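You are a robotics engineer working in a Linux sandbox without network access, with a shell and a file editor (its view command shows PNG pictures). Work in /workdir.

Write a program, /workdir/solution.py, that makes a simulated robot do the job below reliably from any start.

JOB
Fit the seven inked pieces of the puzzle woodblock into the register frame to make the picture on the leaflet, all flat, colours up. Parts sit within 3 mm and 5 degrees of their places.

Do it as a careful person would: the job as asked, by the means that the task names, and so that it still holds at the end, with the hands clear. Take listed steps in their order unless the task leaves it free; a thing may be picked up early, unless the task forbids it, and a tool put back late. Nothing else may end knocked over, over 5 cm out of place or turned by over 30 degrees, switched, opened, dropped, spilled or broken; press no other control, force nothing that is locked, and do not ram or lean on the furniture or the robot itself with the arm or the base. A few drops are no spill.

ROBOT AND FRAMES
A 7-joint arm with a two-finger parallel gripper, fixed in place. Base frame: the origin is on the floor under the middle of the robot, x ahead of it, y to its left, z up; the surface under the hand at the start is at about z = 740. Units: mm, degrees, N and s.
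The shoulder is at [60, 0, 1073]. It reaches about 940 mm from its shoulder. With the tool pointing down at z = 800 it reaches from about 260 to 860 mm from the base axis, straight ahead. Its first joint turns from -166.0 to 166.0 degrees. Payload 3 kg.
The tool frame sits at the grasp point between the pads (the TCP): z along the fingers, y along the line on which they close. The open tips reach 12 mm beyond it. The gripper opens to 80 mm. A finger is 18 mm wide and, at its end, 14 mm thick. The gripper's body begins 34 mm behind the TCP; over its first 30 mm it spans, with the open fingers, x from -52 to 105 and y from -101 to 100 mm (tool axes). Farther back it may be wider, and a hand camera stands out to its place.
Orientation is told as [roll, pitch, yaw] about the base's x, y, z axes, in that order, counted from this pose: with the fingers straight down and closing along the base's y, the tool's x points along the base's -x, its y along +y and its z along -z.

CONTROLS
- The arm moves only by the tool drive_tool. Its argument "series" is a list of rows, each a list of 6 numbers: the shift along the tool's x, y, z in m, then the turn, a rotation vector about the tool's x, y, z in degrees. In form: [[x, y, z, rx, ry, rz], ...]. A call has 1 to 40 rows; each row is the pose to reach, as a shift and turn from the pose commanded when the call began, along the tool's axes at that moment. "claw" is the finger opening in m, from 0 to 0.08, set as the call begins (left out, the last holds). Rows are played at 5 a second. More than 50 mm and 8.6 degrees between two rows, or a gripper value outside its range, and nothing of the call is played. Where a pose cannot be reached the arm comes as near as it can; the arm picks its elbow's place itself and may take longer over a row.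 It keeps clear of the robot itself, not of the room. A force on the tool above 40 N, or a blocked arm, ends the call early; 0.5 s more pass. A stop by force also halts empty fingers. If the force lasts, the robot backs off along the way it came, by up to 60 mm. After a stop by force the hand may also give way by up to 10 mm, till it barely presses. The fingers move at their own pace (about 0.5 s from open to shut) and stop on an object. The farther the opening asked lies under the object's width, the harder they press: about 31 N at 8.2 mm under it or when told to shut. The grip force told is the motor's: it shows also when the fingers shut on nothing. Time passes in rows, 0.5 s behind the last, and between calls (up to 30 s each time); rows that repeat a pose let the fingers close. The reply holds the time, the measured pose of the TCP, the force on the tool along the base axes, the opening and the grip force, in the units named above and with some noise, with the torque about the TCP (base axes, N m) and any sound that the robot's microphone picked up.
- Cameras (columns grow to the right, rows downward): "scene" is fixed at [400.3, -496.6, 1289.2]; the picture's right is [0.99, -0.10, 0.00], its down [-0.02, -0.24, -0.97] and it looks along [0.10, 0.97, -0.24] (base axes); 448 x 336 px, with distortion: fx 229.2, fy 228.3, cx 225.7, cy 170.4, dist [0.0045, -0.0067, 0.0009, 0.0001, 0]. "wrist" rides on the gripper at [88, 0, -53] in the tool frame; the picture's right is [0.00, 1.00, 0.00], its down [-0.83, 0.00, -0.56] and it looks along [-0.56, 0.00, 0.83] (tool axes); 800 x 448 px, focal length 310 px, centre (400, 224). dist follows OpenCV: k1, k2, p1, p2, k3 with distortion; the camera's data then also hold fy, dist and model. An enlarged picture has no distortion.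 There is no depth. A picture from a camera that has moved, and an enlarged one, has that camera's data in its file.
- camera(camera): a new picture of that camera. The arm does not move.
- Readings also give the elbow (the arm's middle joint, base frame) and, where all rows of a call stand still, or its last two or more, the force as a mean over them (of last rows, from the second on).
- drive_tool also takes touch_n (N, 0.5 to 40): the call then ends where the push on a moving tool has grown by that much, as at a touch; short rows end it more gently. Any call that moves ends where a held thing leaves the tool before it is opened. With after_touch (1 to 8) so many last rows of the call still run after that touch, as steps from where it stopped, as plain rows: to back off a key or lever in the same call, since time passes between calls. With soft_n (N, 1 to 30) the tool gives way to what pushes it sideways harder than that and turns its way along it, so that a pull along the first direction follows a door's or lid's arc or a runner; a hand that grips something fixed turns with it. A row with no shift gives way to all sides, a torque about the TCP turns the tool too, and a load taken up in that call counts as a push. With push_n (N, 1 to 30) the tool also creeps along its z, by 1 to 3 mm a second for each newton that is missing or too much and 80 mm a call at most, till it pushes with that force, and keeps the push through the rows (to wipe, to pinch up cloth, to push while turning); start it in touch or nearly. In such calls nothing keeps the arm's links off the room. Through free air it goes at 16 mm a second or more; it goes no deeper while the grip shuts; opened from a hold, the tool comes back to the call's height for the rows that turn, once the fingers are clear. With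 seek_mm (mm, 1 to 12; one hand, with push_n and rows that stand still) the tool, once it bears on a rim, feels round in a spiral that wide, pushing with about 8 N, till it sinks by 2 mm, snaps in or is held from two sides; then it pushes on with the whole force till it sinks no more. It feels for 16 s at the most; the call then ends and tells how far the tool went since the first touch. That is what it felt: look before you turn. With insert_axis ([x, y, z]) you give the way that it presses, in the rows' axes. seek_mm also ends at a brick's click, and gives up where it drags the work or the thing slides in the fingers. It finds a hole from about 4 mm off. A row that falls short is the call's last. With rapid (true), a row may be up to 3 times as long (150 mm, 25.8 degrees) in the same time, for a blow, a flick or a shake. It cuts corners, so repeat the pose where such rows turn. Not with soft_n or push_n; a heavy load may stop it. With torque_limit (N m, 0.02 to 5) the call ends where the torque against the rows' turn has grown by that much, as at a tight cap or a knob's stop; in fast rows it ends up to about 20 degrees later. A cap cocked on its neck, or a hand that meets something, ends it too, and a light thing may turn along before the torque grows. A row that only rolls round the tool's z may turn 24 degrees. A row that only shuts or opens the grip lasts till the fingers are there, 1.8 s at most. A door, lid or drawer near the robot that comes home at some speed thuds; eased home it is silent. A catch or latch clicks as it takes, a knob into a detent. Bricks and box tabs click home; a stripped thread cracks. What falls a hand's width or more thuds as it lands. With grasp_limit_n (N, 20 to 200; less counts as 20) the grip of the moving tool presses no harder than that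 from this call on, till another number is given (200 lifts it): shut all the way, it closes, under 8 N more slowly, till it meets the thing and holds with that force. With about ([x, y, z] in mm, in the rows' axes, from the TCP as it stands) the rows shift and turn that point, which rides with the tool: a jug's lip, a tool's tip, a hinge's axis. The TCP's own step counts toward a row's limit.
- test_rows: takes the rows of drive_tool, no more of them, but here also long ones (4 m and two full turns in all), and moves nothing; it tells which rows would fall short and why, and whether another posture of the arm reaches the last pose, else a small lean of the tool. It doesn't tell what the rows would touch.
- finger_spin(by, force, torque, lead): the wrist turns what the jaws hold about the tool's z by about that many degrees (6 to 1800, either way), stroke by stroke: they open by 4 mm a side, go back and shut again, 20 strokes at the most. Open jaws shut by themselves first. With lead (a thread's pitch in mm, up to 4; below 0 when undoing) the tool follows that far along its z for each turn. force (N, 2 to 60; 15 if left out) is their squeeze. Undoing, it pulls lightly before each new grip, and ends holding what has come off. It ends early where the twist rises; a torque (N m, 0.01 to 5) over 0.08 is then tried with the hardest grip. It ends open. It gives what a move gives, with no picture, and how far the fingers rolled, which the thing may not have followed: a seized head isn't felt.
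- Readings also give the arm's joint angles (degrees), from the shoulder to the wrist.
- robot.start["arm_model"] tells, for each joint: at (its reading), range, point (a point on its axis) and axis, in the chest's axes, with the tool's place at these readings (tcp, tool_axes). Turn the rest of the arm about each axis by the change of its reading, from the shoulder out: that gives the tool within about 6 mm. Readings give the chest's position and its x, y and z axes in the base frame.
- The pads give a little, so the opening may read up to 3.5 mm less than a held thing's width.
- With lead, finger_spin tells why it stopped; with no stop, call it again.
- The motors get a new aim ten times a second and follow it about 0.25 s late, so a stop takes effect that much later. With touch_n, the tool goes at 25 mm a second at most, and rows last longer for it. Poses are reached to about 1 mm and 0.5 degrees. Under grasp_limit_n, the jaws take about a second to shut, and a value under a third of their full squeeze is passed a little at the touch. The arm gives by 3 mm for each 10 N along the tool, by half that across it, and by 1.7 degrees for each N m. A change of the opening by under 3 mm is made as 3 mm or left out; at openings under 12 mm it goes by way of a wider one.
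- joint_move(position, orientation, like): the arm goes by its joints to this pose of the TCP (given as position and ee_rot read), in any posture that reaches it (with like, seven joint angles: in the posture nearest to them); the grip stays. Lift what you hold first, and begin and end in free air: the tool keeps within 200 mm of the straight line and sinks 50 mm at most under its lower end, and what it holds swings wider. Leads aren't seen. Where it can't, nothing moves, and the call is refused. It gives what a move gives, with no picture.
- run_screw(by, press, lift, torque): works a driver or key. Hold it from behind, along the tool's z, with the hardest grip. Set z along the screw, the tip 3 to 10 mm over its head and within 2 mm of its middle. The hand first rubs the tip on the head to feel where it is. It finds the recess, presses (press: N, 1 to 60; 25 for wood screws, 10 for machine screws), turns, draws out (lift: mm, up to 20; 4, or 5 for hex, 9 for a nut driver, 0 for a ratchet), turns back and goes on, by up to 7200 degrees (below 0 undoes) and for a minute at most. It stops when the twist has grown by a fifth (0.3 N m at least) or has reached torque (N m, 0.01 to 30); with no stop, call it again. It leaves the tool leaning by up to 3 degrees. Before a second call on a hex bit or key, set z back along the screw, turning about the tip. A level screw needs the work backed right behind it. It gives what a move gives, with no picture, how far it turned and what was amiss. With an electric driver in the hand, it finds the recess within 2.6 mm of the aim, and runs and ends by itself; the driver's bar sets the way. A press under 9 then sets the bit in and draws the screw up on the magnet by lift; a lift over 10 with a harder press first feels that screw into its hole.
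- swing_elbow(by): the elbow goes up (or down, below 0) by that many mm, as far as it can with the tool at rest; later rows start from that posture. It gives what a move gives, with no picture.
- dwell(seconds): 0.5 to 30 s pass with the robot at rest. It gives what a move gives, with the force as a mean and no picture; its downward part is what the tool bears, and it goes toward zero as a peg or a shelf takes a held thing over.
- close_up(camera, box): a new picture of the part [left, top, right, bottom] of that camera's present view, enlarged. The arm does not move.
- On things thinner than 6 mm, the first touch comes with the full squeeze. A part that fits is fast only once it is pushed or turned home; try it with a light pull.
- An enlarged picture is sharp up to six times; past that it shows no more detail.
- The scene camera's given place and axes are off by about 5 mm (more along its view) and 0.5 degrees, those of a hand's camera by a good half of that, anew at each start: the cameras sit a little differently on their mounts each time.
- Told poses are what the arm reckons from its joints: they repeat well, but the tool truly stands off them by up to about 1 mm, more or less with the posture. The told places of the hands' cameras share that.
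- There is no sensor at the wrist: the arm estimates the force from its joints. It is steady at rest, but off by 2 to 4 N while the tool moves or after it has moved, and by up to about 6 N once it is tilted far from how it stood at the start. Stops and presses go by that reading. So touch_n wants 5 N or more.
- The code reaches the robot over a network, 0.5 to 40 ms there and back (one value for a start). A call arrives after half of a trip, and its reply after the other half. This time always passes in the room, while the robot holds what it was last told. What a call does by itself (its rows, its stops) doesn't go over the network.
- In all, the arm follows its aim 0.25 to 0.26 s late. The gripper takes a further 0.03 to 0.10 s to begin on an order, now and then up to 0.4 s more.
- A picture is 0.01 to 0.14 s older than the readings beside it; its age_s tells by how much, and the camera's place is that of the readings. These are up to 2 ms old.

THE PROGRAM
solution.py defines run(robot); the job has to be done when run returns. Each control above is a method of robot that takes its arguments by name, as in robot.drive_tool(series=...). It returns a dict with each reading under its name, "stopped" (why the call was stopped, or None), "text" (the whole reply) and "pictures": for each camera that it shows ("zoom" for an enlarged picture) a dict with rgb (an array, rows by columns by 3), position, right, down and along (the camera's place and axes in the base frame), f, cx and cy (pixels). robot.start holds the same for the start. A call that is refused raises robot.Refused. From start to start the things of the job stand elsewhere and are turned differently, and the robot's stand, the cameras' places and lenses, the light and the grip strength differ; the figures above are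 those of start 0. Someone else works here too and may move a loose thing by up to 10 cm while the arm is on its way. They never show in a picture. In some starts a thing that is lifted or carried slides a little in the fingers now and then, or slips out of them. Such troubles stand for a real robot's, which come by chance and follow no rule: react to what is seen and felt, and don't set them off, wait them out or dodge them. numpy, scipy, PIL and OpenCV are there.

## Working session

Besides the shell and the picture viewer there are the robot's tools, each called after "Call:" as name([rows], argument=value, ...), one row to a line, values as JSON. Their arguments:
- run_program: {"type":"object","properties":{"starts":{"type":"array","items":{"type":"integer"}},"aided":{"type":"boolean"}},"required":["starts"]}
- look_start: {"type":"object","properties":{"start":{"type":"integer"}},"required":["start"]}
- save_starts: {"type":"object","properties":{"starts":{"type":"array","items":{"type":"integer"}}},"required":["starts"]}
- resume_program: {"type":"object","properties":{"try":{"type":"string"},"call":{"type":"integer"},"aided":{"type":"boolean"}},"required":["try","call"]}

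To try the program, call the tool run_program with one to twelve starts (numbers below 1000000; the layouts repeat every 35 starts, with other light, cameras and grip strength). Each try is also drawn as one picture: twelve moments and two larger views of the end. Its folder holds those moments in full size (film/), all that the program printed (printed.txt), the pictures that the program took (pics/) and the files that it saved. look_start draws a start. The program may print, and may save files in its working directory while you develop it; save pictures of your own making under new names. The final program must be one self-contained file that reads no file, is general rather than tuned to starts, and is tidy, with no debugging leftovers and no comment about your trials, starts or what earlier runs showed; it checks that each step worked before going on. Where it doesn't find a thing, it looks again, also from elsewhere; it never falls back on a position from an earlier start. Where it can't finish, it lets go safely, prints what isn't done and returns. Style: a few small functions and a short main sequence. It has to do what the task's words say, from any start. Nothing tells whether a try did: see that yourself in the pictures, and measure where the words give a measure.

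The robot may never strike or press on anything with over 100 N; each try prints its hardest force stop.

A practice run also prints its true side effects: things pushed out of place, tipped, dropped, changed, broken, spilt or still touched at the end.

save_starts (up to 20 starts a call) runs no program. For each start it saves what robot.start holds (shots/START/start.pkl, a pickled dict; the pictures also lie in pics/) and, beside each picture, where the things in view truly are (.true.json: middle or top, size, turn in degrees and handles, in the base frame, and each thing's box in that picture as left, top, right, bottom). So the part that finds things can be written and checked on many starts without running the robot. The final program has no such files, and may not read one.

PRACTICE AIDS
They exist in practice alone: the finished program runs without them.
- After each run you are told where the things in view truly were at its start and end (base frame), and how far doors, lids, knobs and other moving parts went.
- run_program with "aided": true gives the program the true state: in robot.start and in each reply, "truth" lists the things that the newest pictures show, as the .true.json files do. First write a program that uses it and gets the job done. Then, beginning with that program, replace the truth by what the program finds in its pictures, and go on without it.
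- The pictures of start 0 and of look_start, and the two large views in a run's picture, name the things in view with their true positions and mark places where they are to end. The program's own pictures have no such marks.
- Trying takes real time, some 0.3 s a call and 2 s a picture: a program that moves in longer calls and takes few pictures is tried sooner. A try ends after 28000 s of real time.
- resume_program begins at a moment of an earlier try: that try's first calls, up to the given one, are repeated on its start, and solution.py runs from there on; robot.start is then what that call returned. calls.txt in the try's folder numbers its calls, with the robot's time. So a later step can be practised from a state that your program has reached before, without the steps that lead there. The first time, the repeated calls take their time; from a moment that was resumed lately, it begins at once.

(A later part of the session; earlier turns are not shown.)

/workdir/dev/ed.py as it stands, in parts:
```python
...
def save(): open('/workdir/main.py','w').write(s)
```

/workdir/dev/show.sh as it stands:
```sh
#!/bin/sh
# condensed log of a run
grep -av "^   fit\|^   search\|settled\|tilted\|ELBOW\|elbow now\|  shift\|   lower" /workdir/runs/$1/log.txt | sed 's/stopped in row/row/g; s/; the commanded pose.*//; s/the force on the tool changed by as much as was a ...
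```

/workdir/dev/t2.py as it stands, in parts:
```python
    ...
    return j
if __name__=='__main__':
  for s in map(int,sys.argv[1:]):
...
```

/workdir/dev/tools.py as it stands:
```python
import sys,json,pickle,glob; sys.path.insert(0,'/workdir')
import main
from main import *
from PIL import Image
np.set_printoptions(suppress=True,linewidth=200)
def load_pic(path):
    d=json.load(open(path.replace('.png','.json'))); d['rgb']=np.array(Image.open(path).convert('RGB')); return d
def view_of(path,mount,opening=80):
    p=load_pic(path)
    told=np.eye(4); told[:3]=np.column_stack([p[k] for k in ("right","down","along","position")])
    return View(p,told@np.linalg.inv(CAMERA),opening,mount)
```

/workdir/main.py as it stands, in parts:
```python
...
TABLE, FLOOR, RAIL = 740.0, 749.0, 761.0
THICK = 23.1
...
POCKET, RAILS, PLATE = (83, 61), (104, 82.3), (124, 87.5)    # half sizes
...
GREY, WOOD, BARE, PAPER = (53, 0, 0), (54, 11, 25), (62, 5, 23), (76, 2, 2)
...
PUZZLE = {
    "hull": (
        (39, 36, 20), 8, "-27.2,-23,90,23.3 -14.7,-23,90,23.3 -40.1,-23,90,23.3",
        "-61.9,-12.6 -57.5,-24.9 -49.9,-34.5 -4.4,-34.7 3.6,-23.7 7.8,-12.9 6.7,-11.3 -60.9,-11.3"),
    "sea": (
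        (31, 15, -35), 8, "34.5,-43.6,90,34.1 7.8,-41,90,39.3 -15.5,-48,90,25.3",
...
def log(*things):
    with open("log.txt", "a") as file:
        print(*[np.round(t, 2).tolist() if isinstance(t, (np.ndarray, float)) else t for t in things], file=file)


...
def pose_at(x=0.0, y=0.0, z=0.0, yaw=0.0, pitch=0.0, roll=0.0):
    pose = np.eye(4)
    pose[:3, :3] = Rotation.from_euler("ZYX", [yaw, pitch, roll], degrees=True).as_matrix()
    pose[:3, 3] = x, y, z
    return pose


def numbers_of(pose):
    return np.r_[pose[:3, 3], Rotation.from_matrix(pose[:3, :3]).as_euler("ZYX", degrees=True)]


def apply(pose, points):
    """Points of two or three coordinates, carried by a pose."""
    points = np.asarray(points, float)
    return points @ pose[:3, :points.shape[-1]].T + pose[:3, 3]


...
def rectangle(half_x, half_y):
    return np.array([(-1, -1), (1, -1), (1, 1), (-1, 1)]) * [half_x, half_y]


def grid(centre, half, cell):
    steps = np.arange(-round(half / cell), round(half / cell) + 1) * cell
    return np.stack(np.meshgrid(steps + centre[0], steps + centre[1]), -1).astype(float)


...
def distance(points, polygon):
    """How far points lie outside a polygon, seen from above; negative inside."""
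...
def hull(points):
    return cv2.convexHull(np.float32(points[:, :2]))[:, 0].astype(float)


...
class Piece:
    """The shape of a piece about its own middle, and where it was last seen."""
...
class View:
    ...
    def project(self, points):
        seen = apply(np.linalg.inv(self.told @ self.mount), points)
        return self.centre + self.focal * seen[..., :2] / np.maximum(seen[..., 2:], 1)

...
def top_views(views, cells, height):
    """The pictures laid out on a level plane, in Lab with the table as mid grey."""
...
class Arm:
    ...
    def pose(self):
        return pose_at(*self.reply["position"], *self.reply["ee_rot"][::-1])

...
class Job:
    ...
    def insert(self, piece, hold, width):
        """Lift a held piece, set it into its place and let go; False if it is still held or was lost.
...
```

```bash
cd /workdir && for s in 4 6 0 9; do echo == $s; dev/show.sh 022_start$s 150 | grep -a "EXP\|FORCE\|fetch\|topple\|LOST\|no way\|NA \|False" | awk '/EXP located (hull|sail|cloud|headland)/{p=1} /EXP located (sea|sky|sun)/{p=0} p' | cut -c1-140 | head -44; done
```

```text
== 4
EXP located hull up 1.0 [328.2 405.2 763.1 16.7 0 0] 56.3
  fetch hull up 1.0 -> 0.2 [330.3 398.0 761.1 106.7 -25.0 0] -> [321.3 403.0 764.4 196.7 50 0] 64.0
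  take hull False 0 64.0 22.5 [0 0 0.4 0 -0.1 0]
EXP located hull up 1.0 [319.7 442.0 763.1 46.9 0 0] 77.1
  fetch hull up 1.0 -> 0.2 [315.4 446.1 761.1 136.9 46.0 0] -> [294.2 401.9 767.6 46.9 -29.0 0] 69.3
EXP located hull up 0 [288.3 389.8 752.5 -32.9 -0.2 89.9] 136.0
  fetch hull up 0 -> -0.8 [289.4 391.5 758.5 57.0 42.0 0] -> [319.6 365.2 755.6 57.0 -18.0 0] 69.3
EXP located hull up -1.0 [320.9 367.3 739.8 -32.3 0 179.9] 170
EXP done hull
  fetch hull up -1.0 -> -0.2 [318.0 362.2 760.9 57.4 -25.0 0] -> [311.5 411.2 764.4 147.4 50 0] 69.3
  NA [311.5 411.2 764.4 147.4 50 0] [0.7 -0.1 2.1 0 0.2 0.1] row 6: TOUCH
  fetch hull up 0 -> 0.8 [322.5 404.4 758.5 -32.3 35.0 0] -> [314.1 409.8 767.5 -32.3 -25.0 0] 69.3
EXP located headland up 1.0 [258.9 693.2 763.2 25.9 0 0] 640.4
  fetch headland up 1.0 -> 0 [229.5 675.4 761.2 205.9 42.0 0] -> [266.9 687.1 806.3 161.0 -48.0 0] 24.1
EXP located headland up 0 [270.1 689.9 772.4 32.9 89.9 52.2] 701.5
  fetch headland up 0 -> -0.9 [267.2 687.7 797.2 -19.3 -42.0 0] -> [280.7 692.2 756.6 250.6 33.0 0] 28.6
EXP located headland up -1.0 [295.1 712.2 740.1 73.1 0 180] 755.9
EXP done headland
  fetch headland up -1.0 -> -0.2 [288.1 698.3 761.1 253.2 35.0 0] -> [255.1 690.4 791.3 -16.8 -40 0] 29.7
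  NA [255.1 690.4 791.3 -16.8 -40 0] [0.1 -0.1 4.1 0.3 0 -0.3] row 6: TOUCH
  fetch headland up 0 -> 1.0 [259.1 683.9 792.3 164.5 -42.0 0] -> [230.6 691.8 762.3 164.5 48.0 0] 29.2
  NA [549.7 375.0 784.9 -44.2 1.0 0.1] [0 -0.4 2.2 0.1 -0.2 -0.1] row 1: FORCE 40 N 
  NA [550.1 374.2 822.2 -44.1 0.8 0] [-0.2 0.4 -36.6 0.1 0.1 0.1] row 2: FORCE 40 N 
EXP located sail up 1.0 [637.5 542.1 763.6 -146.3 0 0] 971.6
  fetch sail up 1.0 -> 1.0 [638.0 533.3 761.6 33.7 0 0] -> [688.2 319.1 761.1 33.7 0 0] 71.1
  NA [688.2 319.1 761.1 33.7 0 0] [-0.4 0 1.2 -0.2 0.1 0] row 6: TOUCH
EXP located sail up 1.0 [687.1 327.3 763.6 -146.4 0 0] 995.6
  fetch sail up 1.0 -> 0.2 [686.6 332.0 761.6 123.5 -25.0 0] -> [722.9 285.6 768.5 123.4 50 0] 48.1
EXP done sail
EXP located cloud up 1.0 [307.4 584.9 763.2 97.0 0 0] 1927.3
  fetch cloud up 1.0 -> 0 [335.2 583.8 761.3 7.0 42.0 0] -> [298.4 579.3 802.8 7.0 -48.0 0] 31.1
  NA [298.4 579.3 802.8 7.0 -48.0 0] [-0.1 0 4.6 -0.3 -0.1 0.6] row 6: TOUCH
EXP located cloud up 0 [295.4 582.1 775.7 96.4 -0.1 -89.9] 1987.0
  fetch cloud up 0 -> -0.9 [298.0 577.3 807.9 186.4 -35.0 0] -> [274.0 574.6 759.5 186.4 40 0] 30.1
EXP located cloud up -1.0 [308.7 582.3 739.9 94.4 0 -179.9] 2018.4
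EXP done cloud
  fetch cloud up -1.0 -> 0 [281.6 575.7 761.0 184.2 42.0 0] -> [318.5 578.5 802.8 184.2 -48.0 0] 31.1
  NA [318.5 578.5 802.8 184.2 -48.0 0] [0.1 0.2 5.8 0 -0.3 0] row 5: TOUCH
  fetch cloud up 0 -> 1.0 [299.4 577.4 793.4 3.6 -42.0 0] -> [326.7 579.1 762.3 3.6 48.0 0] 34.2
== 6
EXP located hull up 1.0 [449.2 54.2 763.2 -115.3 0 0] 56.1
  fetch hull up 1.0 -> 0.2 [442.5 57.5 761.2 -25.3 -25.0 0] -> [403.3 -59.6 764.4 64.6 50 0] 64.0
  take hull False 0 64.0 21.8 [0.1 0 0 -0.1 0 -0.2]
EXP located hull up 1.0 [477.4 39.8 763.4 -76.8 0 0] 81.8
  fetch hull up 1.0 -> 0.2 [474.4 39.1 761.4 13.2 -25.0 0] -> [394.4 -50.8 764.4 13.1 50 0] 67.3
EXP located hull up 0 [399.3 -51.3 751.1 -77.7 -0.1 -89.9] 135.4
  fetch hull up 0 -> 0 [397.4 -51.9 754.1 192.2 0 0] -> [431.8 -31.5 754.0 192.2 0 0] 67.7
  NA [431.4 -32.9 796.5 192.2 -0.4 0.4] [0 1.1 -9.8 0 -0.2 -0.5] None [-1.0 -1.0 0.4] 
EXP done hull
EXP located headland up 1.0 [539.8 337.5 763.2 151.6 0 0] 623.2
  fetch headland up 1.0 -> 0 [571.5 324.1 761.2 -28.3 42.0 0] -> [532.9 344.8 806.3 -28.3 -48.0 0] 24.1
EXP located headland up 0 [530.1 342.7 772.3 108.3 89.9 -43.6] 683.1
  fetch headland up 0 -> -0.9 [533.3 344.5 797.1 151.9 -35.0 0] -> [518.4 352.4 756.7 151.9 40 0] 28.6
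EXP located headland up -1.0 [540.2 337.3 739.9 -30.1 0 -179.9] 724.7
EXP done headland
  fetch headland up -1.0 -> 0 [512.0 357.2 761.1 149.9 42.0 0] -> [549.9 335.3 806.3 149.9 -48.0 0] 24.1
  fetch headland up 0 -> 1.0 [532.9 344.6 792.5 -29.6 -42.0 0] -> [525.7 322.4 762.3 15.3 48.0 0] 29.2
EXP located sail up 1.0 [768.5 -249.5 763.6 -164.9 0 0] 934.5
  fetch sail up 1.0 -> 1.0 [766.2 -258.1 761.6 15.0 0 0] -> [760.8 -253.9 761.1 -29.9 0 0] 71.1
EXP located sail up 1.0 [767.5 -248.7 763.5 149.8 0 0] 958.1
  fetch sail up 1.0 -> 0.2 [771.5 -246.2 761.5 59.8 -25.0 0] -> [760.5 -277.6 768.5 104.7 50 -0.1] 48.1
EXP done sail
EXP located cloud up 1.0 [702.3 418.1 763.2 -142.9 0 0] 1811.9
  fetch cloud up 1.0 -> 1.0 [690.5 442.1 761.2 127.0 0 0] -> [657.0 420.2 761.1 127.0 0 0] 29.9
EXP located cloud up 1.0 [669.9 394.8 763.2 -142.7 0 0] 1836.4
  fetch cloud up 1.0 -> 0 [656.9 419.4 761.2 127.2 42.0 0] -> [673.1 384.8 802.8 82.3 -48.0 0] 31.1
  NA [673.1 384.8 802.8 82.3 -48.0 0] [0.6 -0.2 4.9 -0.3 -0.1 0.5] row 6: TOUCH
EXP done cloud
== 0
EXP located hull up 1.0 [152.1 407.0 763.2 -140.5 0 0] 55.2
  fetch hull up 1.0 -> 0.2 [155.8 402.4 761.2 129.4 -25.0 0] -> [147.2 412.9 764.4 129.4 50 0] 69.3
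EXP located hull up 0 [139.6 417.2 753.0 -132.2 0.4 87.9] 109.0
  fetch hull up 0 -> -0.8 [141.2 415.7 759.1 137.7 -15.0 0] -> [140.5 416.3 759.2 137.7 45.0 0] 69.3
EXP located hull up -1.0 [140 412.5 739.8 -149.5 0 -179.9] 139.1
EXP done hull
  fetch hull up -1.0 -> -0.2 [144.0 406.2 760.9 120.4 -25.0 0] -> [136.5 418.9 764.4 120.4 50 0] 64.0
  take hull False 0 64.0 23.9 [0.3 -0.6 0.3 -0.1 -0.1 0]
  fetch hull up -1.0 -> -0.2 [110.9 459.1 761.0 117.7 46.0 0] -> [142.9 418.1 767.6 162.7 -29.0 0] 69.3
  fetch hull up -1.0 -> -0.2 [110.8 459.3 761.1 117.7 46.0 0] -> [142.8 418.4 767.6 162.7 -29.0 0] 69.3
  fetch hull up -1.0 -> -0.2 [111.0 459.4 761.0 117.6 46.0 0] -> [143.0 418.4 767.6 162.6 -29.0 0] 69.3
  fetch hull up -1.0 -> -0.2 [115.0 451.4 760.9 117.5 -25.0 0] -> [130.2 419.0 764.4 27.5 50 0] 67.3
  fetch hull up 0 -> 0.8 [117.3 419.2 758.5 23.0 -15.0 0] -> [127.7 423.7 767.4 23.0 45.0 0] 64.0
  take hull False 0 64.0 23.8 [0.7 0 -0.3 0 -0.1 -0.1]
  fetch hull up 0 -> 0.8 [166.0 380.6 758.3 205.6 35.0 0] -> [176.1 385.4 767.4 205.6 -25.0 0] 64.0
  NA [176.1 385.4 807.0 205.6 -25.0 0] [-9.9 -4.8 -14.1 0.1 60.1 0.1] row 3: SLIP
  LOST hull [166.2 380.6 792.9] 323.2
EXP located headland up 1.0 [138.0 631.9 763.3 144.3 0 0] 678.6
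  fetch headland up 1.0 -> 0.2 [148.0 627.6 761.3 144.3 -25.0 0] -> [134.1 637.5 786.7 144.2 50 0] 30.2
  NA [134.1 637.5 786.7 144.2 50 0] [-0.1 0.6 3.5 0 0.1 0] row 6: TOUCH
EXP done headland
EXP located sail up 1.0 [638.3 377.1 763.5 49.6 0 0] 857.0
  fetch sail up 1.0 -> 0.2 [630.1 382.9 761.5 139.6 35.0 0] -> [637.9 370.5 787.9 94.7 -40 0] 41.6
EXP done sail
EXP located cloud up 1.0 [266.5 682.4 763.3 73.6 0 0] 1810.1
  fetch cloud up 1.0 -> 0 [291.5 670.4 761.3 -16.3 42.0 0] -> [256.0 680.8 802.8 -16.4 -48.0 0] 31.1
  NA [256.0 680.8 802.8 -16.4 -48.0 0] [0.5 0.1 6.7 0 0.1 0] row 5: TOUCH
EXP located cloud up 0 [254.9 683.0 775.6 71.8 0.1 -89.9] 1869.2
  fetch cloud up 0 -> -0.9 [255.3 677.6 807.8 161.8 -35.0 0] -> [268.1 667.0 759.5 161.8 40 0] 30
EXP located cloud up -1.0 [302.7 660 739.7 71.5 0 -179.9] 1908.3
EXP done cloud
  fetch cloud up -1.0 -> 0 [275.2 664.6 760.9 161.5 42.0 0] -> [270.9 659.9 802.8 161.5 -48.0 0] 31.1
  NA [270.9 659.9 802.8 161.5 -48.0 0] [0 0.3 5.8 0 0.2 0] row 5: TOUCH
  fetch cloud up 0 -> 0.8 [252.0 663.1 801.6 161.4 25.0 0] -> [278.1 654.3 789.0 161.3 -35.0 0] 29.9
  NA [419.5 537.7 777.0 49.6 -1.0 0] [-0.9 -0.7 4.6 -0.1 -0.2 -0.2] row 12: TOUCH
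== 9
EXP located hull up 1.0 [538.2 155.3 763.0 -1.0 0 0] 52.9
  fetch hull up 1.0 -> 0.2 [538.3 161.2 761.0 88.9 46.0 0] -> [543.6 149.7 767.6 133.9 -29.0 0] 69.3
EXP located hull up 0 [549.9 143.1 752.6 44.1 0 89.9] 110.9
  fetch hull up 0 -> -0.8 [548.5 144.5 758.5 134.1 42.0 0] -> [548.8 144.2 755.6 134.1 -18.0 0] 69.3
EXP located hull up -1.0 [553.9 142.3 739.8 48.3 0 -179.9] 144.9
EXP done hull
  fetch hull up -1.0 -> -0.2 [548.5 147.3 760.9 -41.5 -25.0 0] -> [559.6 137.5 764.4 -41.5 50 0] 64.0
  take hull False 0 64.0 29.8 [0 -0.1 0 0.3 0.2 0.1]
  fetch hull up -1.0 -> -0.2 [574.4 116.3 760.9 169.1 46.0 0] -> [549.8 104.9 767.6 169.1 -29.0 0] 64.0
  take hull False 0 64.0 30.1 [-0.5 0 0 0.1 -0.1 -0.1]
  topple hull [650.9 137.5 767.5 -59.3 0 0] [670.2 104.8 782.8 -59.3 0 0]
EXP located headland up 1.0 [472.4 19.9 763.2 134.5 0 0] 671.8
  fetch headland up 1.0 -> 0.2 [491.9 4.4 761.2 -45.4 25.0 0] -> [475.4 22.7 805.0 -90.5 -50 0] 28.6
  NA [475.4 22.7 838.2 -90.5 -50 0] [7.6 -8.4 0.9 19.8 32.7 -0.3] None [0.1 -0.6 -1.8] 
EXP located headland up 1.0 [472.6 20.9 763.2 134.5 0 0] 705.0
  fetch headland up 1.0 -> 0.2 [492.1 5.3 761.2 -45.4 25.0 0] -> [475.6 23.7 805.0 -90.5 -50 0] 28.6
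  NA [475.6 23.7 838.3 -90.5 -50 0] [7.4 -7.7 1.4 19.9 32.9 0] None [-1.5 -0.5 -1.0] 
EXP located headland up 1.0 [472.1 20.3 763.1 134.9 0 0] 738.4
  fetch headland up 1.0 -> 0.2 [491.8 4.9 761.1 -45.0 25.0 0] -> [475.1 23.1 805.0 -90 -50 0] 28.6
  NA [475.1 23.1 838.2 -90 -50 0] [8.0 -9.4 0.9 19.4 32.8 -0.5] None [0.2 -1.1 -0.6] 
EXP located headland up 1.0 [472.4 21.2 763.2 134.7 0 0] 771.0
  fetch headland up 1.0 -> 0.2 [492.1 5.8 761.2 -45.2 25.0 0] -> [475.5 24.0 805.0 -90.2 -50 0] 28.6
  NA [475.5 24.0 838.3 -90.2 -50 0] [6.8 -8.0 1.0 19.7 32.8 -0.1] None [-1.0 -0.8 -1.3] 
EXP located headland up 1.0 [473.0 20.4 763.2 134.7 0 0] 806.4
  fetch headland up 1.0 -> 0.2 [492.6 4.9 761.2 -45.2 25.0 0] -> [476.1 23.2 805.1 -90.3 -50 0] 28.6
  NA [476.1 23.2 838.3 -90.3 -50 0] [8.2 -8.7 0.8 19.9 32.6 -0.5] None [-0.7 0.2 -1.4] 
EXP done headland
EXP located sail up 1.0 [786.4 -107.2 763.6 -57.4 0 0] 897.4
  fetch sail up 1.0 -> 1.0 [777.7 -114.4 761.6 2.5 0 0] -> [642.5 -270.9 761.1 -87.4 0 0] 53.9
EXP located sail up 1.0 [649.0 -278.1 763.5 -147.7 0 0] 928.1
  fetch sail up 1.0 -> 0.2 [648.7 -273.4 761.5 122.2 -25.0 0] -> [489.0 -311.8 768.4 77.1 50 0] 48.1
  NA [207.0 404.0 1130 70 8.0 0] [132.9 -81.6 -0.2 -21.2 -0.1 -0.3] None [0.3 0.2 -0.6] 
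  NA [244.6 507.4 1100 70 8.0 0] [85.2 -165.5 26.9 -18.9 -0.1 -0.2] None [0 -1.6 -0.3] 
EXP done sail
  NA [207.0 404.0 1130 70 8.0 0] [134.4 -85.2 -0.4 -21.5 -0.2 -0.1] None [-0.4 -1.1 0.1] 
  NA [244.6 507.4 1100 70 8.0 0] [92.0 -179.5 28.5 -20.6 -0.2 -0.1] None [-1.5 -2.1 -0.7] 
EXP located cloud up 1.0 [758.3 121.8 763.2 -94.6 0 0] 1628.7
  fetch cloud up 1.0 -> 1.0 [732.6 128.9 761.2 175.3 0 0] -> [719.5 175.7 761.1 130.3 0 0] 29.9
EXP located cloud up 1.0 [733.5 152.3 763.1 -138.9 0 0] 1659.6
  fetch cloud up 1.0 -> 0 [713.4 184.0 761.1 131.0 42.0 0] -> [796.2 112.7 812.4 86.0 -48.0 0] 28.9
EXP located cloud up 0 [791.7 111.4 775.5 175.5 -0.2 -89.9] 1719.7
  fetch cloud up 0 -> 0 [797.0 113.0 801.7 85.5 0 0.2] -> [740.5 81.0 801.6 85.5 -0.1 0.2] 29.9
EXP located cloud up 0 [736.5 78.0 775.7 175.4 -0.2 -89.9] 1767.2
  fetch cloud up 0 -> -0.9 [742.4 79.6 812.7 85.4 50 0] -> [595.2 221.6 760.7 -4.5 -25.0 0] 29.0
```

```bash
cd /workdir && grep -an "EXP located sail\|EXP done sail\|  take sail" runs/022_start0/log.txt; n=$(grep -an "  take sail" runs/022_start0/log.txt | head -1 | cut -d: -f1); sed -n "$n,+45p" runs/022_start0/log.txt | cut -c1-150; grep -a "camera\|close_up" runs/022_start0/calls.txt | awk '$2>857 && $2<960'
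```

```text
657:EXP located sail up 1.0 [638.34, 377.19, 763.59, 49.69, -0.06, -0.02] 857.0
664:  take sail True 42.1 41.68 31.2 [-0.95, -0.14, 0.06, 0.31, -0.19, -0.04]
766:EXP done sail
  take sail True 42.1 41.68 31.2 [-0.95, -0.14, 0.06, 0.31, -0.19, -0.04]
  ELBOW [257.0, 223.0, 1208.9] [630.25, 383.04, 761.14, 139.69, 34.99, -0.06]
  elbow now [257.0, 223.0, 1208.9] [-0.95, -0.14, 0.06, 0.21, -0.19, -0.04]
  ELBOW [336.0, 66.0, 1235.1] [637.99, 370.5, 799.99, 94.74, -40.0, -0.08]
  elbow now [326.0, 89.1, 1241.1] [-0.39, -0.2, 0.11, -0.34, -0.2, 0.38]
   fit sail 1 sight 1.0 share 0.41 rms 0.99 shift [-9.76, -8.13, 23.39, -0.02, -13.13, 1.89]
   search (78, 1, 8) 763.1 0.09 645.51 374.0 132
   search (62, 5, 23) 763.1 0.55 496.71 498.8 156
   fit sail 1 sight 1.0 share 0.3 rms 0.17 shift [1.37, 0.61, 7.58, -10.64, 4.3, 8.37]
  ELBOW [205.0, 189.9, 1295.9] [612.69, 386.42, 945.03, -37.71, 0.0, 0.0]
  elbow now [217.0, 170.9, 1303.2] [0.31, -0.12, 0.37, 0.31, 0.1, 0.1]
   fit sail 3 sight 1.0 share 0.51 rms 1.26 shift [0.86, -0.02, -7.55, 1.21, -1.87, -4.92]
   search (78, 1, 8) 763.1 0.06 504.71 223.6 264
   search (78, 1, 8) 772.1 0.06 504.71 223.6 264
   search (78, 1, 8) 784.1 0.05 504.71 223.6 264
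   search (78, 1, 8) 795.2 0.06 504.71 223.6 264
   search (62, 5, 23) 763.1 0.53 506.31 506.8 270
   search (62, 5, 23) 772.1 0.51 504.71 506.8 276
   search (62, 5, 23) 784.1 0.5 504.71 506.8 276
   search (62, 5, 23) 795.2 0.46 504.71 506.8 276
   tilted (78, 1, 8) 28158 [0.06, 0.06, 0.06, 0.05, 0.05]
   tilted (78, 1, 8) 28862 [0.05, 0.05, 0.05, 0.05, 0.05]
   tilted (78, 1, 8) 28034 [0.05, 0.05, 0.05, 0.05, 0.05]
   tilted (78, 1, 8) 31870 [0.02, 0.02, 0.02, 0.02, 0.02]
   tilted (78, 1, 8) 27989 [0.06, 0.06, 0.06, 0.06, 0.06]
   tilted (62, 5, 23) 980 [0.73, 0.72, 0.7, 0.7, 0.69]
   fit sail 3 sight 1.0 share 0.37 rms 1.5 shift [3.23, -0.78, 3.23, -3.73, -5.85, -3.64]
   fit sail 4 sight 1.0 share 0.24 rms 2.28 shift [-1.89, -3.29, -7.66, -4.17, 0.89, -5.97]
   fit sail 3 sight 1.0 share 0.39 rms 1.53 shift [6.46, 0.73, 6.1, -3.55, -16.74, 11.13]
   fit sail 3 sight 1.0 share 0.36 rms 1.44 shift [0.8, -0.84, 9.66, -7.35, -12.01, 6.97]
   tilted (62, 5, 23) 641 [0.76, 0.72, 0.69, 0.68, 0.67]
   fit sail 2 sight 1.0 share 0.41 rms 1.98 shift [-5.9, 2.51, -10.79, 0.48, -0.22, -3.33]
   fit sail 3 sight 1.0 share 0.27 rms 1.72 shift [3.3, 0.09, -1.42, 9.28, -6.81, 5.83]
   fit sail 3 sight 1.0 share 0.27 rms 0.8 shift [1.06, -2.66, 2.31, 2.94, -1.42, 2.6]
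   fit sail 3 sight 1.0 share 0.25 rms 1.87 shift [5.47, -1.4, 0.56, 4.5, -17.59, 4.79]
   tilted (62, 5, 23) 864 [0.8, 0.78, 0.78, 0.78, 0.77]
   fit sail 3 sight 1.0 share 0.29 rms 1.85 shift [-4.45, -0.37, -4.12, 5.61, 3.11, 3.24]
   fit sail 2 sight 1.0 share 0.32 rms 1.47 shift [2.23, 2.13, 2.88, 8.5, -5.18, 3.17]
   fit sail 4 sight 1.0 share 0.2 rms 2.26 shift [-2.27, -3.66, -1.46, -0.51, 0.22, -1.42]
   fit sail 5 sight 1.0 share 0.17 rms 2.19 shift [-7.29, -0.03, -2.73, 2.63, 2.36, 5.71]
   tilted (62, 5, 23) 1224 [0.78, 0.77, 0.77, 0.76, 0.76]
   fit sail 5 sight 1.0 share 0.25 rms 1.71 shift [6.0, -4.13, 3.51, 7.8, -6.87, -16.02]
   fit sail 5 sight 1.0 share 0.21 rms 1.84 shift [0.52, -2.9, 0.69, 6.59, 4.96, 1.51]
   fit sail 5 sight 1.0 share 0.26 rms 1.53 shift [5.75, -2.69, 2.0, 9.28, -2.76, -10.09]
   fit sail 3 sight 1.0 share 0.25 rms 2.01 shift [4.24, -7.25, -5.04, -7.46, 3.51, -6.88]
   tilted (62, 5, 23) 629 [0.75, 0.74, 0.73, 0.72, 0.72]
529 867.9 s close_up
544 894.1 s camera
548 900.4 s camera
552 905.2 s camera
557 915.6 s camera
561 921.8 s camera
563 932.9 s camera
565 935.0 s camera
567 937.2 s camera
569 939.3 s camera
571 941.5 s camera
573 943.6 s camera
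```

```bash
cd /workdir && cat >> dev/tools.py <<'E'
import re,os
def mount_of(run):
    L=[l for l in open(f'/workdir/runs/{run}/log.txt') if l.startswith('calibrate')][-1]
    return pose_at(*eval(re.findall(r'\[.*?\]',L)[0])[4:])
def pic_path(run,n): return glob.glob(f'/workdir/runs/{run}/pics/{n:03d}_*.png')[0]
def views_at(run,ns,opening=80):
    m=mount_of(run); return [view_of(pic_path(run,n),m,opening) for n in ns]
def crops(views,point,out,half=90,zoom=3,piece=None,pose=None):
    tiles=[]
    for v in views:
        u=v.project(np.array(point,float)); im=np.nan_to_num(v.rgb).astype(np.uint8)
        M=np.float32([[zoom,0,(half-u[0])*zoom],[0,zoom,(half-u[1])*zoom]])
        t=cv2.warpAffine(im,M,(2*half*zoom,2*half*zoom),flags=cv2.INTER_CUBIC)
        if piece is not None:
            for f,c in ((piece.front,(255,0,0)),(piece.back,(0,0,255))):
                p=(v.project(apply(pose@f.offset,f.outline))-u+half)*zoom
                cv2.polylines(t,[np.int32(p*16)],True,c,1,cv2.LINE_AA,4)
        tiles.append(t)
    Image.fromarray(np.hstack(tiles)).save(out)
E
cat > /tmp/a.py <<'E'
import sys; sys.path.insert(0,'/workdir/dev')
from tools import *
V=views_at('022_start0',[544,548,552,557,561])
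crops(V,(637,369,776),'/workdir/dev/v.png',half=70,zoom=2)
E
cd /tmp && python3 /tmp/a.py
```

```text
Traceback (most recent call last):
  File "/tmp/a.py", line 3, in <module>
    V=views_at('022_start0',[544,548,552,557,561])
  File "/workdir/dev/tools.py", line 18, in views_at
    m=mount_of(run); return [view_of(pic_path(run,n),m,opening) for n in ns]
                                     ~~~~~~~~^^^^^^^
  File "/workdir/dev/tools.py", line 16, in pic_path
    def pic_path(run,n): return glob.glob(f'/workdir/runs/{run}/pics/{n:03d}_*.png')[0]
                                ~~~~~~~~~~~~~~~~~~~~~~~~~~~~~~~~~~~~~~~~~~~~~~~~~~~~^^^
IndexError: list index out of range
```

View /workdir/dev/v.png

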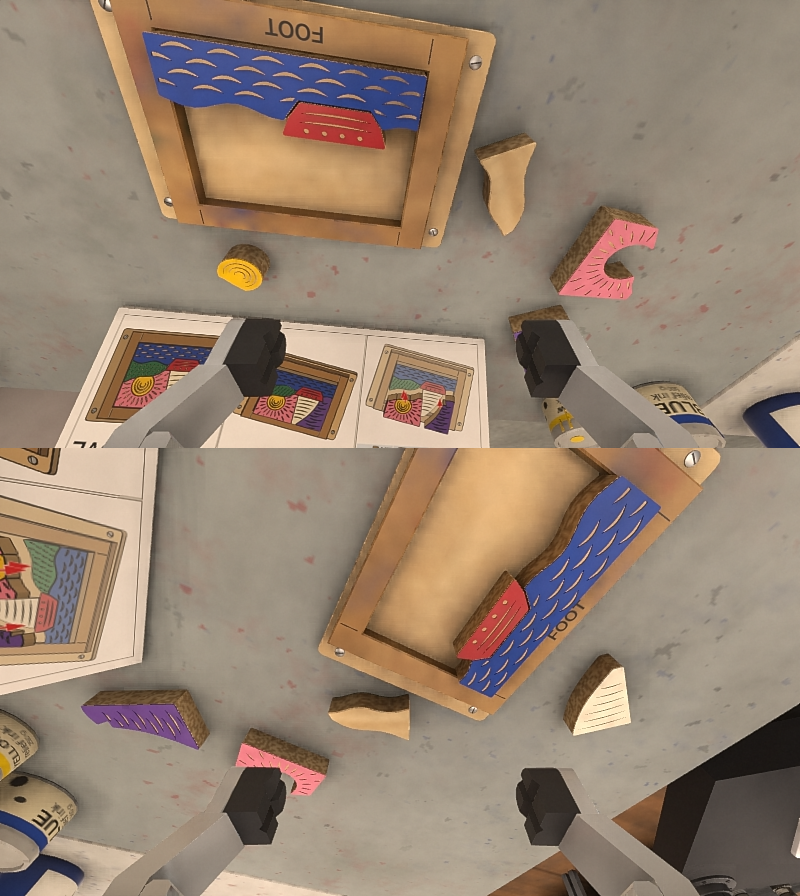

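```bash
cd /workdir && ls runs/022_start0/pics/*.png | wc -l; ls runs/022_start0/pics/*.png | sed 's/.*\///; s/_.*//' | sort -n | tr '\n' ' '; grep -ac "camera\|close_up" runs/022_start0/calls.txt; ls runs/022_start0/pics | grep -v "^[0-9]*_" | head
```

```text
244
000 000 002 005 007 009 012 014 017 020 024 028 032 037 043 061 066 071 076 081 103 107 113 124 130 135 141 146 152 157 162 176 181 185 190 194 210 214 219 223 228 243 247 252 256 260 263 265 267 269 271 273 275 277 279 282 284 286 291 297 311 316 330 334 338 343 347 364 368 373 388 393 397 401 405 426 431 439 440 452 456 460 466 481 485 489 493 497 500 502 504 506 508 510 512 514 516 518 520 522 527 532 536 541 545 547 549 551 553 556 558 560 562 564 566 568 570 575 581 597 601 605 610 615 617 619 621 623 625 627 634 639 645 649 653 655 657 659 661 663 665 671 676 680 684 688 692 696 700 705 709 711 713 715 717 719 721 728 733 739 743 747 749 751 753 755 757 759 764 770 774 778 782 786 791 804 813 830 835 840 845 849 867 871 876 889 894 898 902 906 981 985 993 994 1007 1011 1015 1020 1030 1043 1056 1061 1074 1078 1082 1086 1090 1107 1111 1117 1131 1135 1140 1144 1148 1167 1171 1178 1179 1196 1201 1205 1210 1225 1229 1233 1237 1241 1261 1265 1272 1287 1291 1295 1300 1304 1322 1326 1336 1337 1343 1344 1356 1360 242
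```

```bash
cd /workdir && cat >> dev/tools.py <<'E'
def pics_between(run,t0,t1):
    T=[(float(l.split()[1]),l.split()[3]) for l in open(f'/workdir/runs/{run}/calls.txt') if 'camera' in l or 'close_up' in l]
    P=sorted((p for p in glob.glob(f'/workdir/runs/{run}/pics/*.png') if not os.path.basename(p).startswith('000')),key=lambda p:int(os.path.basename(p).split('_')[0]))
    return [(t,p) for (t,k),p in zip(T,P) if t0<=t<=t1]
def views_in(run,t0,t1,opening=80):
    m=mount_of(run); return [view_of(p,m,opening) for t,p in pics_between(run,t0,t1)]
E
cat > /tmp/a.py <<'E'
import sys; sys.path.insert(0,'/workdir/dev')
from tools import *
V=views_in('022_start0',890,925)
crops(V,(637,369,776),'/workdir/dev/v.png',half=70,zoom=2)
E
cd /tmp && python3 /tmp/a.py
```

```text
(no output)
```

View /workdir/dev/v.png

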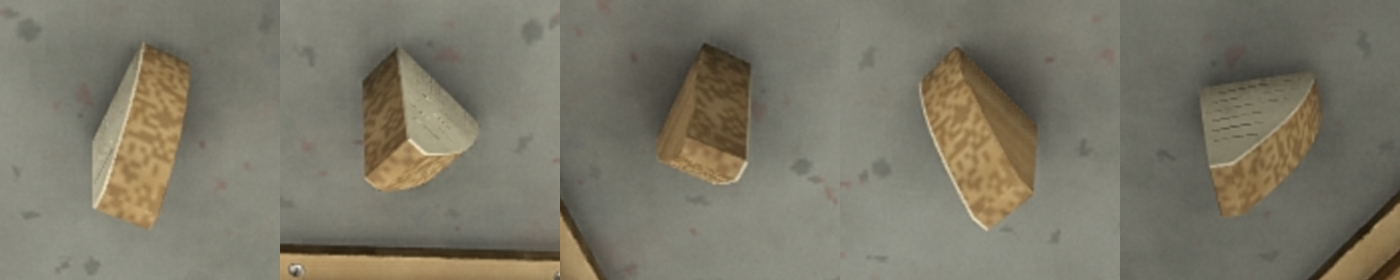

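```bash
cd /workdir && cat > /tmp/a.py <<'E'
import sys; sys.path.insert(0,'/workdir/dev')
from tools import *
V=views_in('022_start0',890,925)
cells=grid((637,369),100,1.0)
L=top_views(V,cells,TABLE)
h=L[...,1:]/(L[...,:1]+16)*70
rows=[np.hstack([np.clip(np.nan_to_num(l[...,0])*2.5,0,255) for l in L]),np.hstack([np.clip(128+np.nan_to_num(x[...,0])*12,0,255) for x in h]),np.hstack([np.clip(64+np.nan_to_num(x[...,1])*8,0,255) for x in h])]
Image.fromarray(np.uint8(np.vstack(rows))).save('/workdir/dev/v.png')
for x in h[[1,4]]: print(np.round(x[60:140:6,60:140:6,1]).astype(int))
E
cd /tmp && python3 /tmp/a.py; cd /workdir; for s in 4 6 0 9; do echo $s; grep -a "EXP located\|^LOCATED\|EXP done" runs/022_start$s/log.txt | python3 -c "
import sys,re
for l in sys.stdin:
    if 'done' in l: print('   done',end=' '); continue
    n=eval(re.findall(r'\[.*?\]',l)[0]); name=l.split()[2] if l.startswith('EXP') else l.split()[1]
    if abs(abs(n[5])-180)>3 and abs(n[5])>3 or abs(n[4])>3: print(name,l.split()[-1],end='; ')
print()"; done
```

```text
[[ 0  0  0  0  0  0  0  0  0 -1  0  0  0  0]
 [ 0  0  0  1  0  0 -1  0  0  0  0 -1  0  1]
 [-1  0  0  0  0  0  0  0 -1  0  0  0 -1  0]
 [ 0  0  0  0  1  0  0  0  1  1  0  0 -1 -1]
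 [ 0  0  0  1  1  0 -1  0  0  0 -1 -1  0 -1]
 [ 0  0  6  6  7  7  6  7  5  4  4  0 -1 -1]
 [ 1  1  6  6  7  7  6  7  8  7  7  9  0  0]
 [-1  4  7  6  7  7  7  7  7 20 20  4  0 -1]
 [ 1  8 11  7  7  7  8 10 22 22 21  2 -1  0]
 [ 0 13 22  7  7  7 20 21 21 22 21  0 -1  0]
 [ 0 14 23 21 23 27 22 20 22 19  0  0  1  1]
 [ 1 15 22 23 21 26 21 21 19  0 -1  0  0  0]
 [ 1  8 25 22 21 23 22 17  1  0  0  0  0  0]
 [ 1  2 19 21 21 25  5  1  1 -1  0  0  0  0]]
[[-1  0  0  0  0  0  0  0  0 -1  0  0  0  0]
 [ 0  0  1  0  1  0  1  0 -1  0  0 -1  0  1]
 [ 0  0  0  1  1  0  1  0  0  0  0  0  0  0]
 [ 0  1  0  0 -1  0  0  0  2  1 -1  0  0  0]
 [ 1  1  0  1  1  1  1  0  1  1  0 -1 -1 -1]
 [ 0  0  1  8  7  7  6  6  6  5  4  1  0 -1]
 [ 0  0  1 13  8  8  7  7  8  7  8  7  1  0]
 [ 0  1  3 23  8  7  7  8  7  9  8  6  1 -1]
 [ 2  1  8 27 26  8  6  7  7  7  9  6  0  0]
 [ 0  1  3 25 25 23  8  7  7  7  8  6  0  1]
 [ 0  2  0 26 27 21 20  9  7  7  7  5  0  0]
 [ 0  0  1  9 24 23 19 25 10  8  7  5  0 -1]
 [ 0  1  0  1 17 26 22 23 20 16  8  5  0 -1]
 [ 1  1  1  1  0 20 21 22 22 25 22 10 -1  0]]
4
hull 136.0;    done hull 232.3; sea 433.7;    done sea 531.9; headland 701.5;    done headland 831.2;    done sky 1431.6;    done sky 1535.5; sky 1579.0; sun 1748.3;    done sun 1843.4; cloud 1987.0;    done cloud 2082.9; 
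6
hull 135.4;    done sea 381.8;    done sea 501.0; headland 683.1;    done headland 789.9;    done sky 1319.0;    done sky 1415.6; sun 1566.6; sun 1625.2;    done sun 1723.0;    done 
0
hull 109.0;    done hull 255.5; hull 307.8; sea 491.5;    done sea 589.7;    done    done sky 1328.2;    done sky 1426.5; sun 1624.6;    done sun 1718.0; cloud 1869.2;    done cloud 1975.0; 
9
hull 110.9;    done hull 223.6; sea 391.0;    done sea 535.8;    done    done    done sun 1423.7;    done sun 1521.8; cloud 1719.7; cloud 1767.2;    done 
```

View /workdir/dev/v.png

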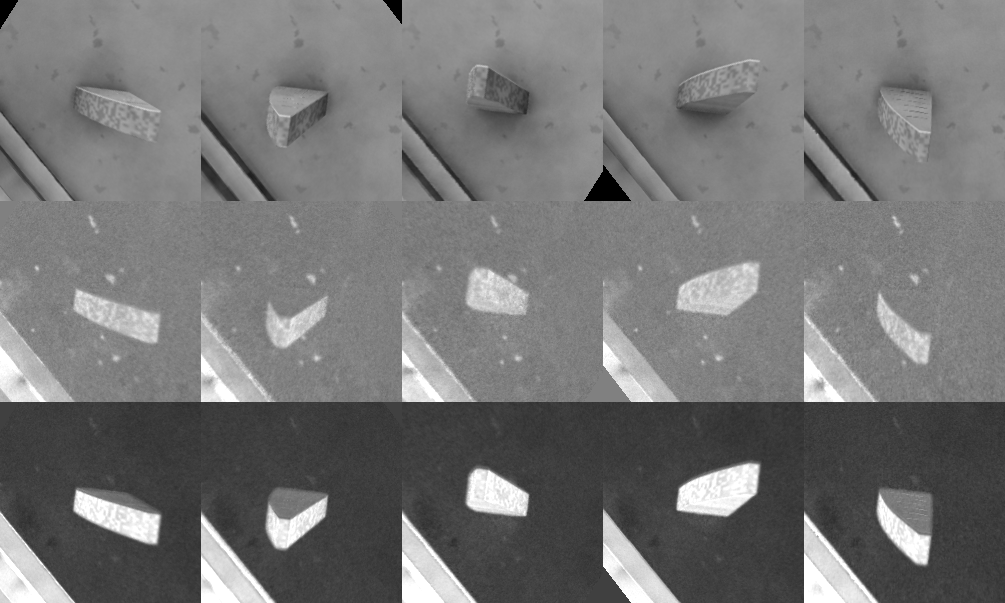

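```bash
cd /workdir && cat > dev/body.py <<'E'
import sys; sys.path.insert(0,'/workdir/dev')
from tools import *
import time

def skin_of(piece, rng):
    inner = grid((0, 0), 90, 1).reshape(-1, 2)
    inner = inner[distance(inner, piece.outline) < 0]
    rows = [(x, y, z, 0, 0, up, up > 0) for x, y in inner for z, up in ((0, 1), (-THICK, -1))]
    rows += [(*point, -z, *normal, 0, 0) for point, normal in zip(piece.edge, piece.front.normals) for z in np.arange(0.5, THICK)]
    return rng.permutation(np.array(rows, float))

def evidence(views, piece, cells, unknown):
    layers = top_views(views, cells, TABLE)
    colours = np.array([piece.front.colour, BARE, GREY, *(entry[0] for entry in PUZZLE.values())])
    def hue(lab): return lab[..., 1:] / (lab[..., :1] + 16)
    kinds = np.linalg.norm(hue(np.nan_to_num(layers))[..., None, :] - hue(colours), axis=-1).argmin(-1)
    wood = np.select([kinds == 1, kinds == 0], [1, -0.5], -1) * ~unknown
    ink = np.select([kinds == 0, kinds == 1], [1, -0.3], -1)
    return gaussian_filter(np.stack([wood, ink], 1) * np.isfinite(layers[:, None, ..., 0]), (0, 0, 0.8, 0.8))

from scipy.ndimage import gaussian_filter
def search_body(views, piece, cells, unknown):
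    rng = np.random.default_rng(0)
    skin, maps = skin_of(piece, rng), evidence(views, piece, cells, unknown)
    cell = cells[0, 1, 0] - cells[0, 0, 0]

    def scores(turns, places, count):
        points, normals = (np.einsum("nij,pj->npi", turns.as_matrix(), skin[:count, k:k + 3]) for k in (0, 3))
        total = area = 0
        for view, both in zip(views, maps):
            rays = points + (places - view.eye)[:, None]
            weights = np.maximum(-(rays * normals).sum(-1), 0) / np.linalg.norm(rays, axis=-1) ** 3
            spots = view.eye[:2] + rays[..., :2] * (TABLE - view.eye[2]) / rays[..., 2:]
            column, row = np.clip(np.round((spots - cells[0, 0]) / cell).astype(int), 0, len(cells) - 1).transpose(2, 0, 1)
            total += (weights * both[skin[:count, 6].astype(int), row, column]).sum(1)
            area += weights.sum(1)
        return total, total / area

    votes = gaussian_filter(np.maximum(maps, 0).sum((0, 1)), 12 / cell)
    middle = cells[np.unravel_index(votes.argmax(), votes.shape)]
    turns = Rotation.random(3000, random_state=0)
    places = np.c_[middle + rng.normal(0, 8, (3000, 2)), TABLE - (turns.as_matrix()[:, 2] @ piece.corners.T).min(1)]
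    for spread in np.geomspace(10, 0.3, 30):
        count = int(1000 / spread ** 0.8 / 1.2)
        best = np.argsort(-scores(turns, places, count)[0])[:int(5 + 6 * spread)].repeat(8)
        fresh = (np.arange(len(best)) % 8 > 0)[:, None]
        turns = Rotation.from_rotvec(rng.normal(0, 1.2 * spread, (len(best), 3)) * fresh, degrees=True) * turns[best]
        places = places[best] + rng.normal(0, spread / 2, (len(best), 3)) * fresh
        places[:, 2] = np.maximum(places[:, 2], TABLE - (turns.as_matrix()[:, 2] @ piece.corners.T).min(1))
    pose = np.eye(4)
    pose[:3, :3], pose[:3, 3] = turns[0].as_matrix(), places[0]
    return pose, scores(turns[:1], places[:1], 3000)[1][0]

def frame_of(run):
    L=[l for l in open(f'/workdir/runs/{run}/log.txt') if l.startswith('FRAME')][-1]
    return [pose_at(*eval(x)) for x in re.findall(r'\[.*?\]',L)]

def cases(run):
    out=[]
    for l in open(f'/workdir/runs/{run}/log.txt'):
        if l.startswith(('EXP located','LOCATED')):
            n=eval(re.findall(r'\[.*?\]',l)[0]); name=l.split()[2] if l.startswith('EXP') else l.split()[1]
            P=pose_at(*n)
            if abs(P[2,2])<.95: out.append((name,float(l.split()[-1]),P))
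    return out

def shadow_mask(views,cells,corners):
    out=[]
    for v in views:
        rays=corners-v.eye; sh=(v.eye+rays*(TABLE-v.eye[2])/rays[:,2:])
        out.append(distance(cells,hull(sh))<2)
    return np.array(out)

if __name__=='__main__':
  for run in sys.argv[1:]:
    F,Lf=frame_of(run)
    for name,t,P in cases(run):
        pics=[p for p in pics_between(run,0,t+.5)][-5:]
        m=mount_of(run); V=[view_of(p,m) for _,p in pics]
        piece=Piece(name); cells=grid(P[:2,3],160,1.6)
        unknown=shadow_mask(V,cells,np.vstack([apply(F@pose_at(z=z),rectangle(*PLATE)) for z in (0,-21)]))
        t0=time.time(); pose,q=search_body(V,piece,cells,unknown)
        print(run,name,t,round(q,2),numbers_of(np.linalg.inv(P)@pose).round(1),round(time.time()-t0,1))
E
cd /tmp && python3 /workdir/dev/body.py 022_start4 022_start6
```

```text
022_start4 hull 136.0 0.81 [ 0.3  0.2 -0.6  0.2 -0.4 -0.7] 1.3
022_start4 hull 232.3 0.84 [ 0.1  0.2 -0.4 -0.  -0.  -0.4] 1.2
022_start4 sea 433.7 0.68 [ 0.1 -0.1 -0.9  0.3 -0.   1.3] 1.3
022_start4 sea 531.9 0.58 [ 0.1  0.2 -1.4  0.6 -0.4 -2.7] 1.2
022_start4 headland 701.5 0.83 [-0.1  0.3  0.1 -0.4 -0.2 -2. ] 1.2
022_start4 headland 831.2 0.82 [-0.  -0.1  0.1 -0.4  0.6 -0.8] 1.2
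022_start4 sky 1431.6 0.84 [-1.2 -0.3 -0.3 -0.4 -1.1  0.3] 1.2
022_start4 sky 1535.5 0.81 [-0.7 -0.3 -0.2  0.5 -1.  -0.4] 1.2
022_start4 sky 1579.0 0.81 [-0.6 -0.2 -0.5 -0.5 -0.4  0.2] 1.2
022_start4 sun 1748.3 0.86 [-0.2  1.1 -0.1  1.9  0.9 -1.4] 1.2
022_start4 sun 1843.4 0.84 [-0.5  1.2 -0.1  3.8 -0.3 -1.4] 1.2
022_start4 cloud 1987.0 0.82 [ 0.3 -0.2 -0.5  0.1  1.3  1.3] 1.1
022_start4 cloud 2082.9 0.81 [ 0.4 -0.5 -0.6  0.3  2.1  1.4] 1.2
022_start6 hull 135.4 0.64 [   0.6   -1.4   -0.2 -179.3    0.2    0. ] 1.2
022_start6 sea 381.8 0.37 [  69.2  -56.  -180.6   80.5  -64.4  111.1] 1.2
022_start6 sea 501.0 0.37 [ 58.7  51.3 160.1  93.  -62.5  -2.5] 1.2
022_start6 headland 683.1 0.85 [-0.2  0.3 -0.3 -0.4 -0.7 -0.3] 1.2
022_start6 headland 789.9 0.85 [-0.  -0.2 -0.5 -0.1 -0.6 -0.7] 1.2
022_start6 sky 1319.0 0.85 [-1.5  0.5 -0.2  0.9 -1.1  0. ] 1.2
022_start6 sky 1415.6 0.83 [-0.8 -0.2  0.   0.6 -1.1  0.6] 1.2
022_start6 sun 1566.6 0.85 [-0.2  0.7 -0.2  1.  -0.5 -1.1] 1.2
022_start6 sun 1625.2 0.85 [-0.1  0.5 -0.3 -3.8 -0.4 -1.7] 1.2
022_start6 sun 1723.0 0.86 [-0.4  0.7  0.1  2.4 -0.6 -0.9] 1.2
```

```bash
cd /workdir && cat > /tmp/a.py <<'E'
import sys; sys.path.insert(0,'/workdir/dev')
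from body import *
rows=[]
for run,name,t in (('022_start6','hull',135.4),('022_start6','sea',381.8)):
    F,Lf=frame_of(run)
    P=[c for c in cases(run) if c[1]==t][0][2]
    pics=[p for p in pics_between(run,0,t+.5)][-5:]
    print([p[0] for p in pics])
    m=mount_of(run); V=[view_of(p,m) for _,p in pics]
    piece=Piece(name); cells=grid(P[:2,3],160,1.6)
    unknown=shadow_mask(V,cells,np.vstack([apply(F@pose_at(z=z),rectangle(*PLATE)) for z in (0,-21)]))
    pose,q=search_body(V,piece,cells,unknown)
    crops(V,P[:3,3],'/tmp/c.png',half=70 if name=='hull' else 140,zoom=2 if name=='hull' else 1,piece=piece,pose=P); rows.append(np.array(Image.open('/tmp/c.png')))
Image.fromarray(np.vstack(rows)).save('/workdir/dev/v.png')
E
cd /tmp && python3 /tmp/a.py
```

```text
[108.1, 113.4, 122.8, 130.6, 135.4]
[354.7, 361.2, 366.1, 375.6, 381.9]
```

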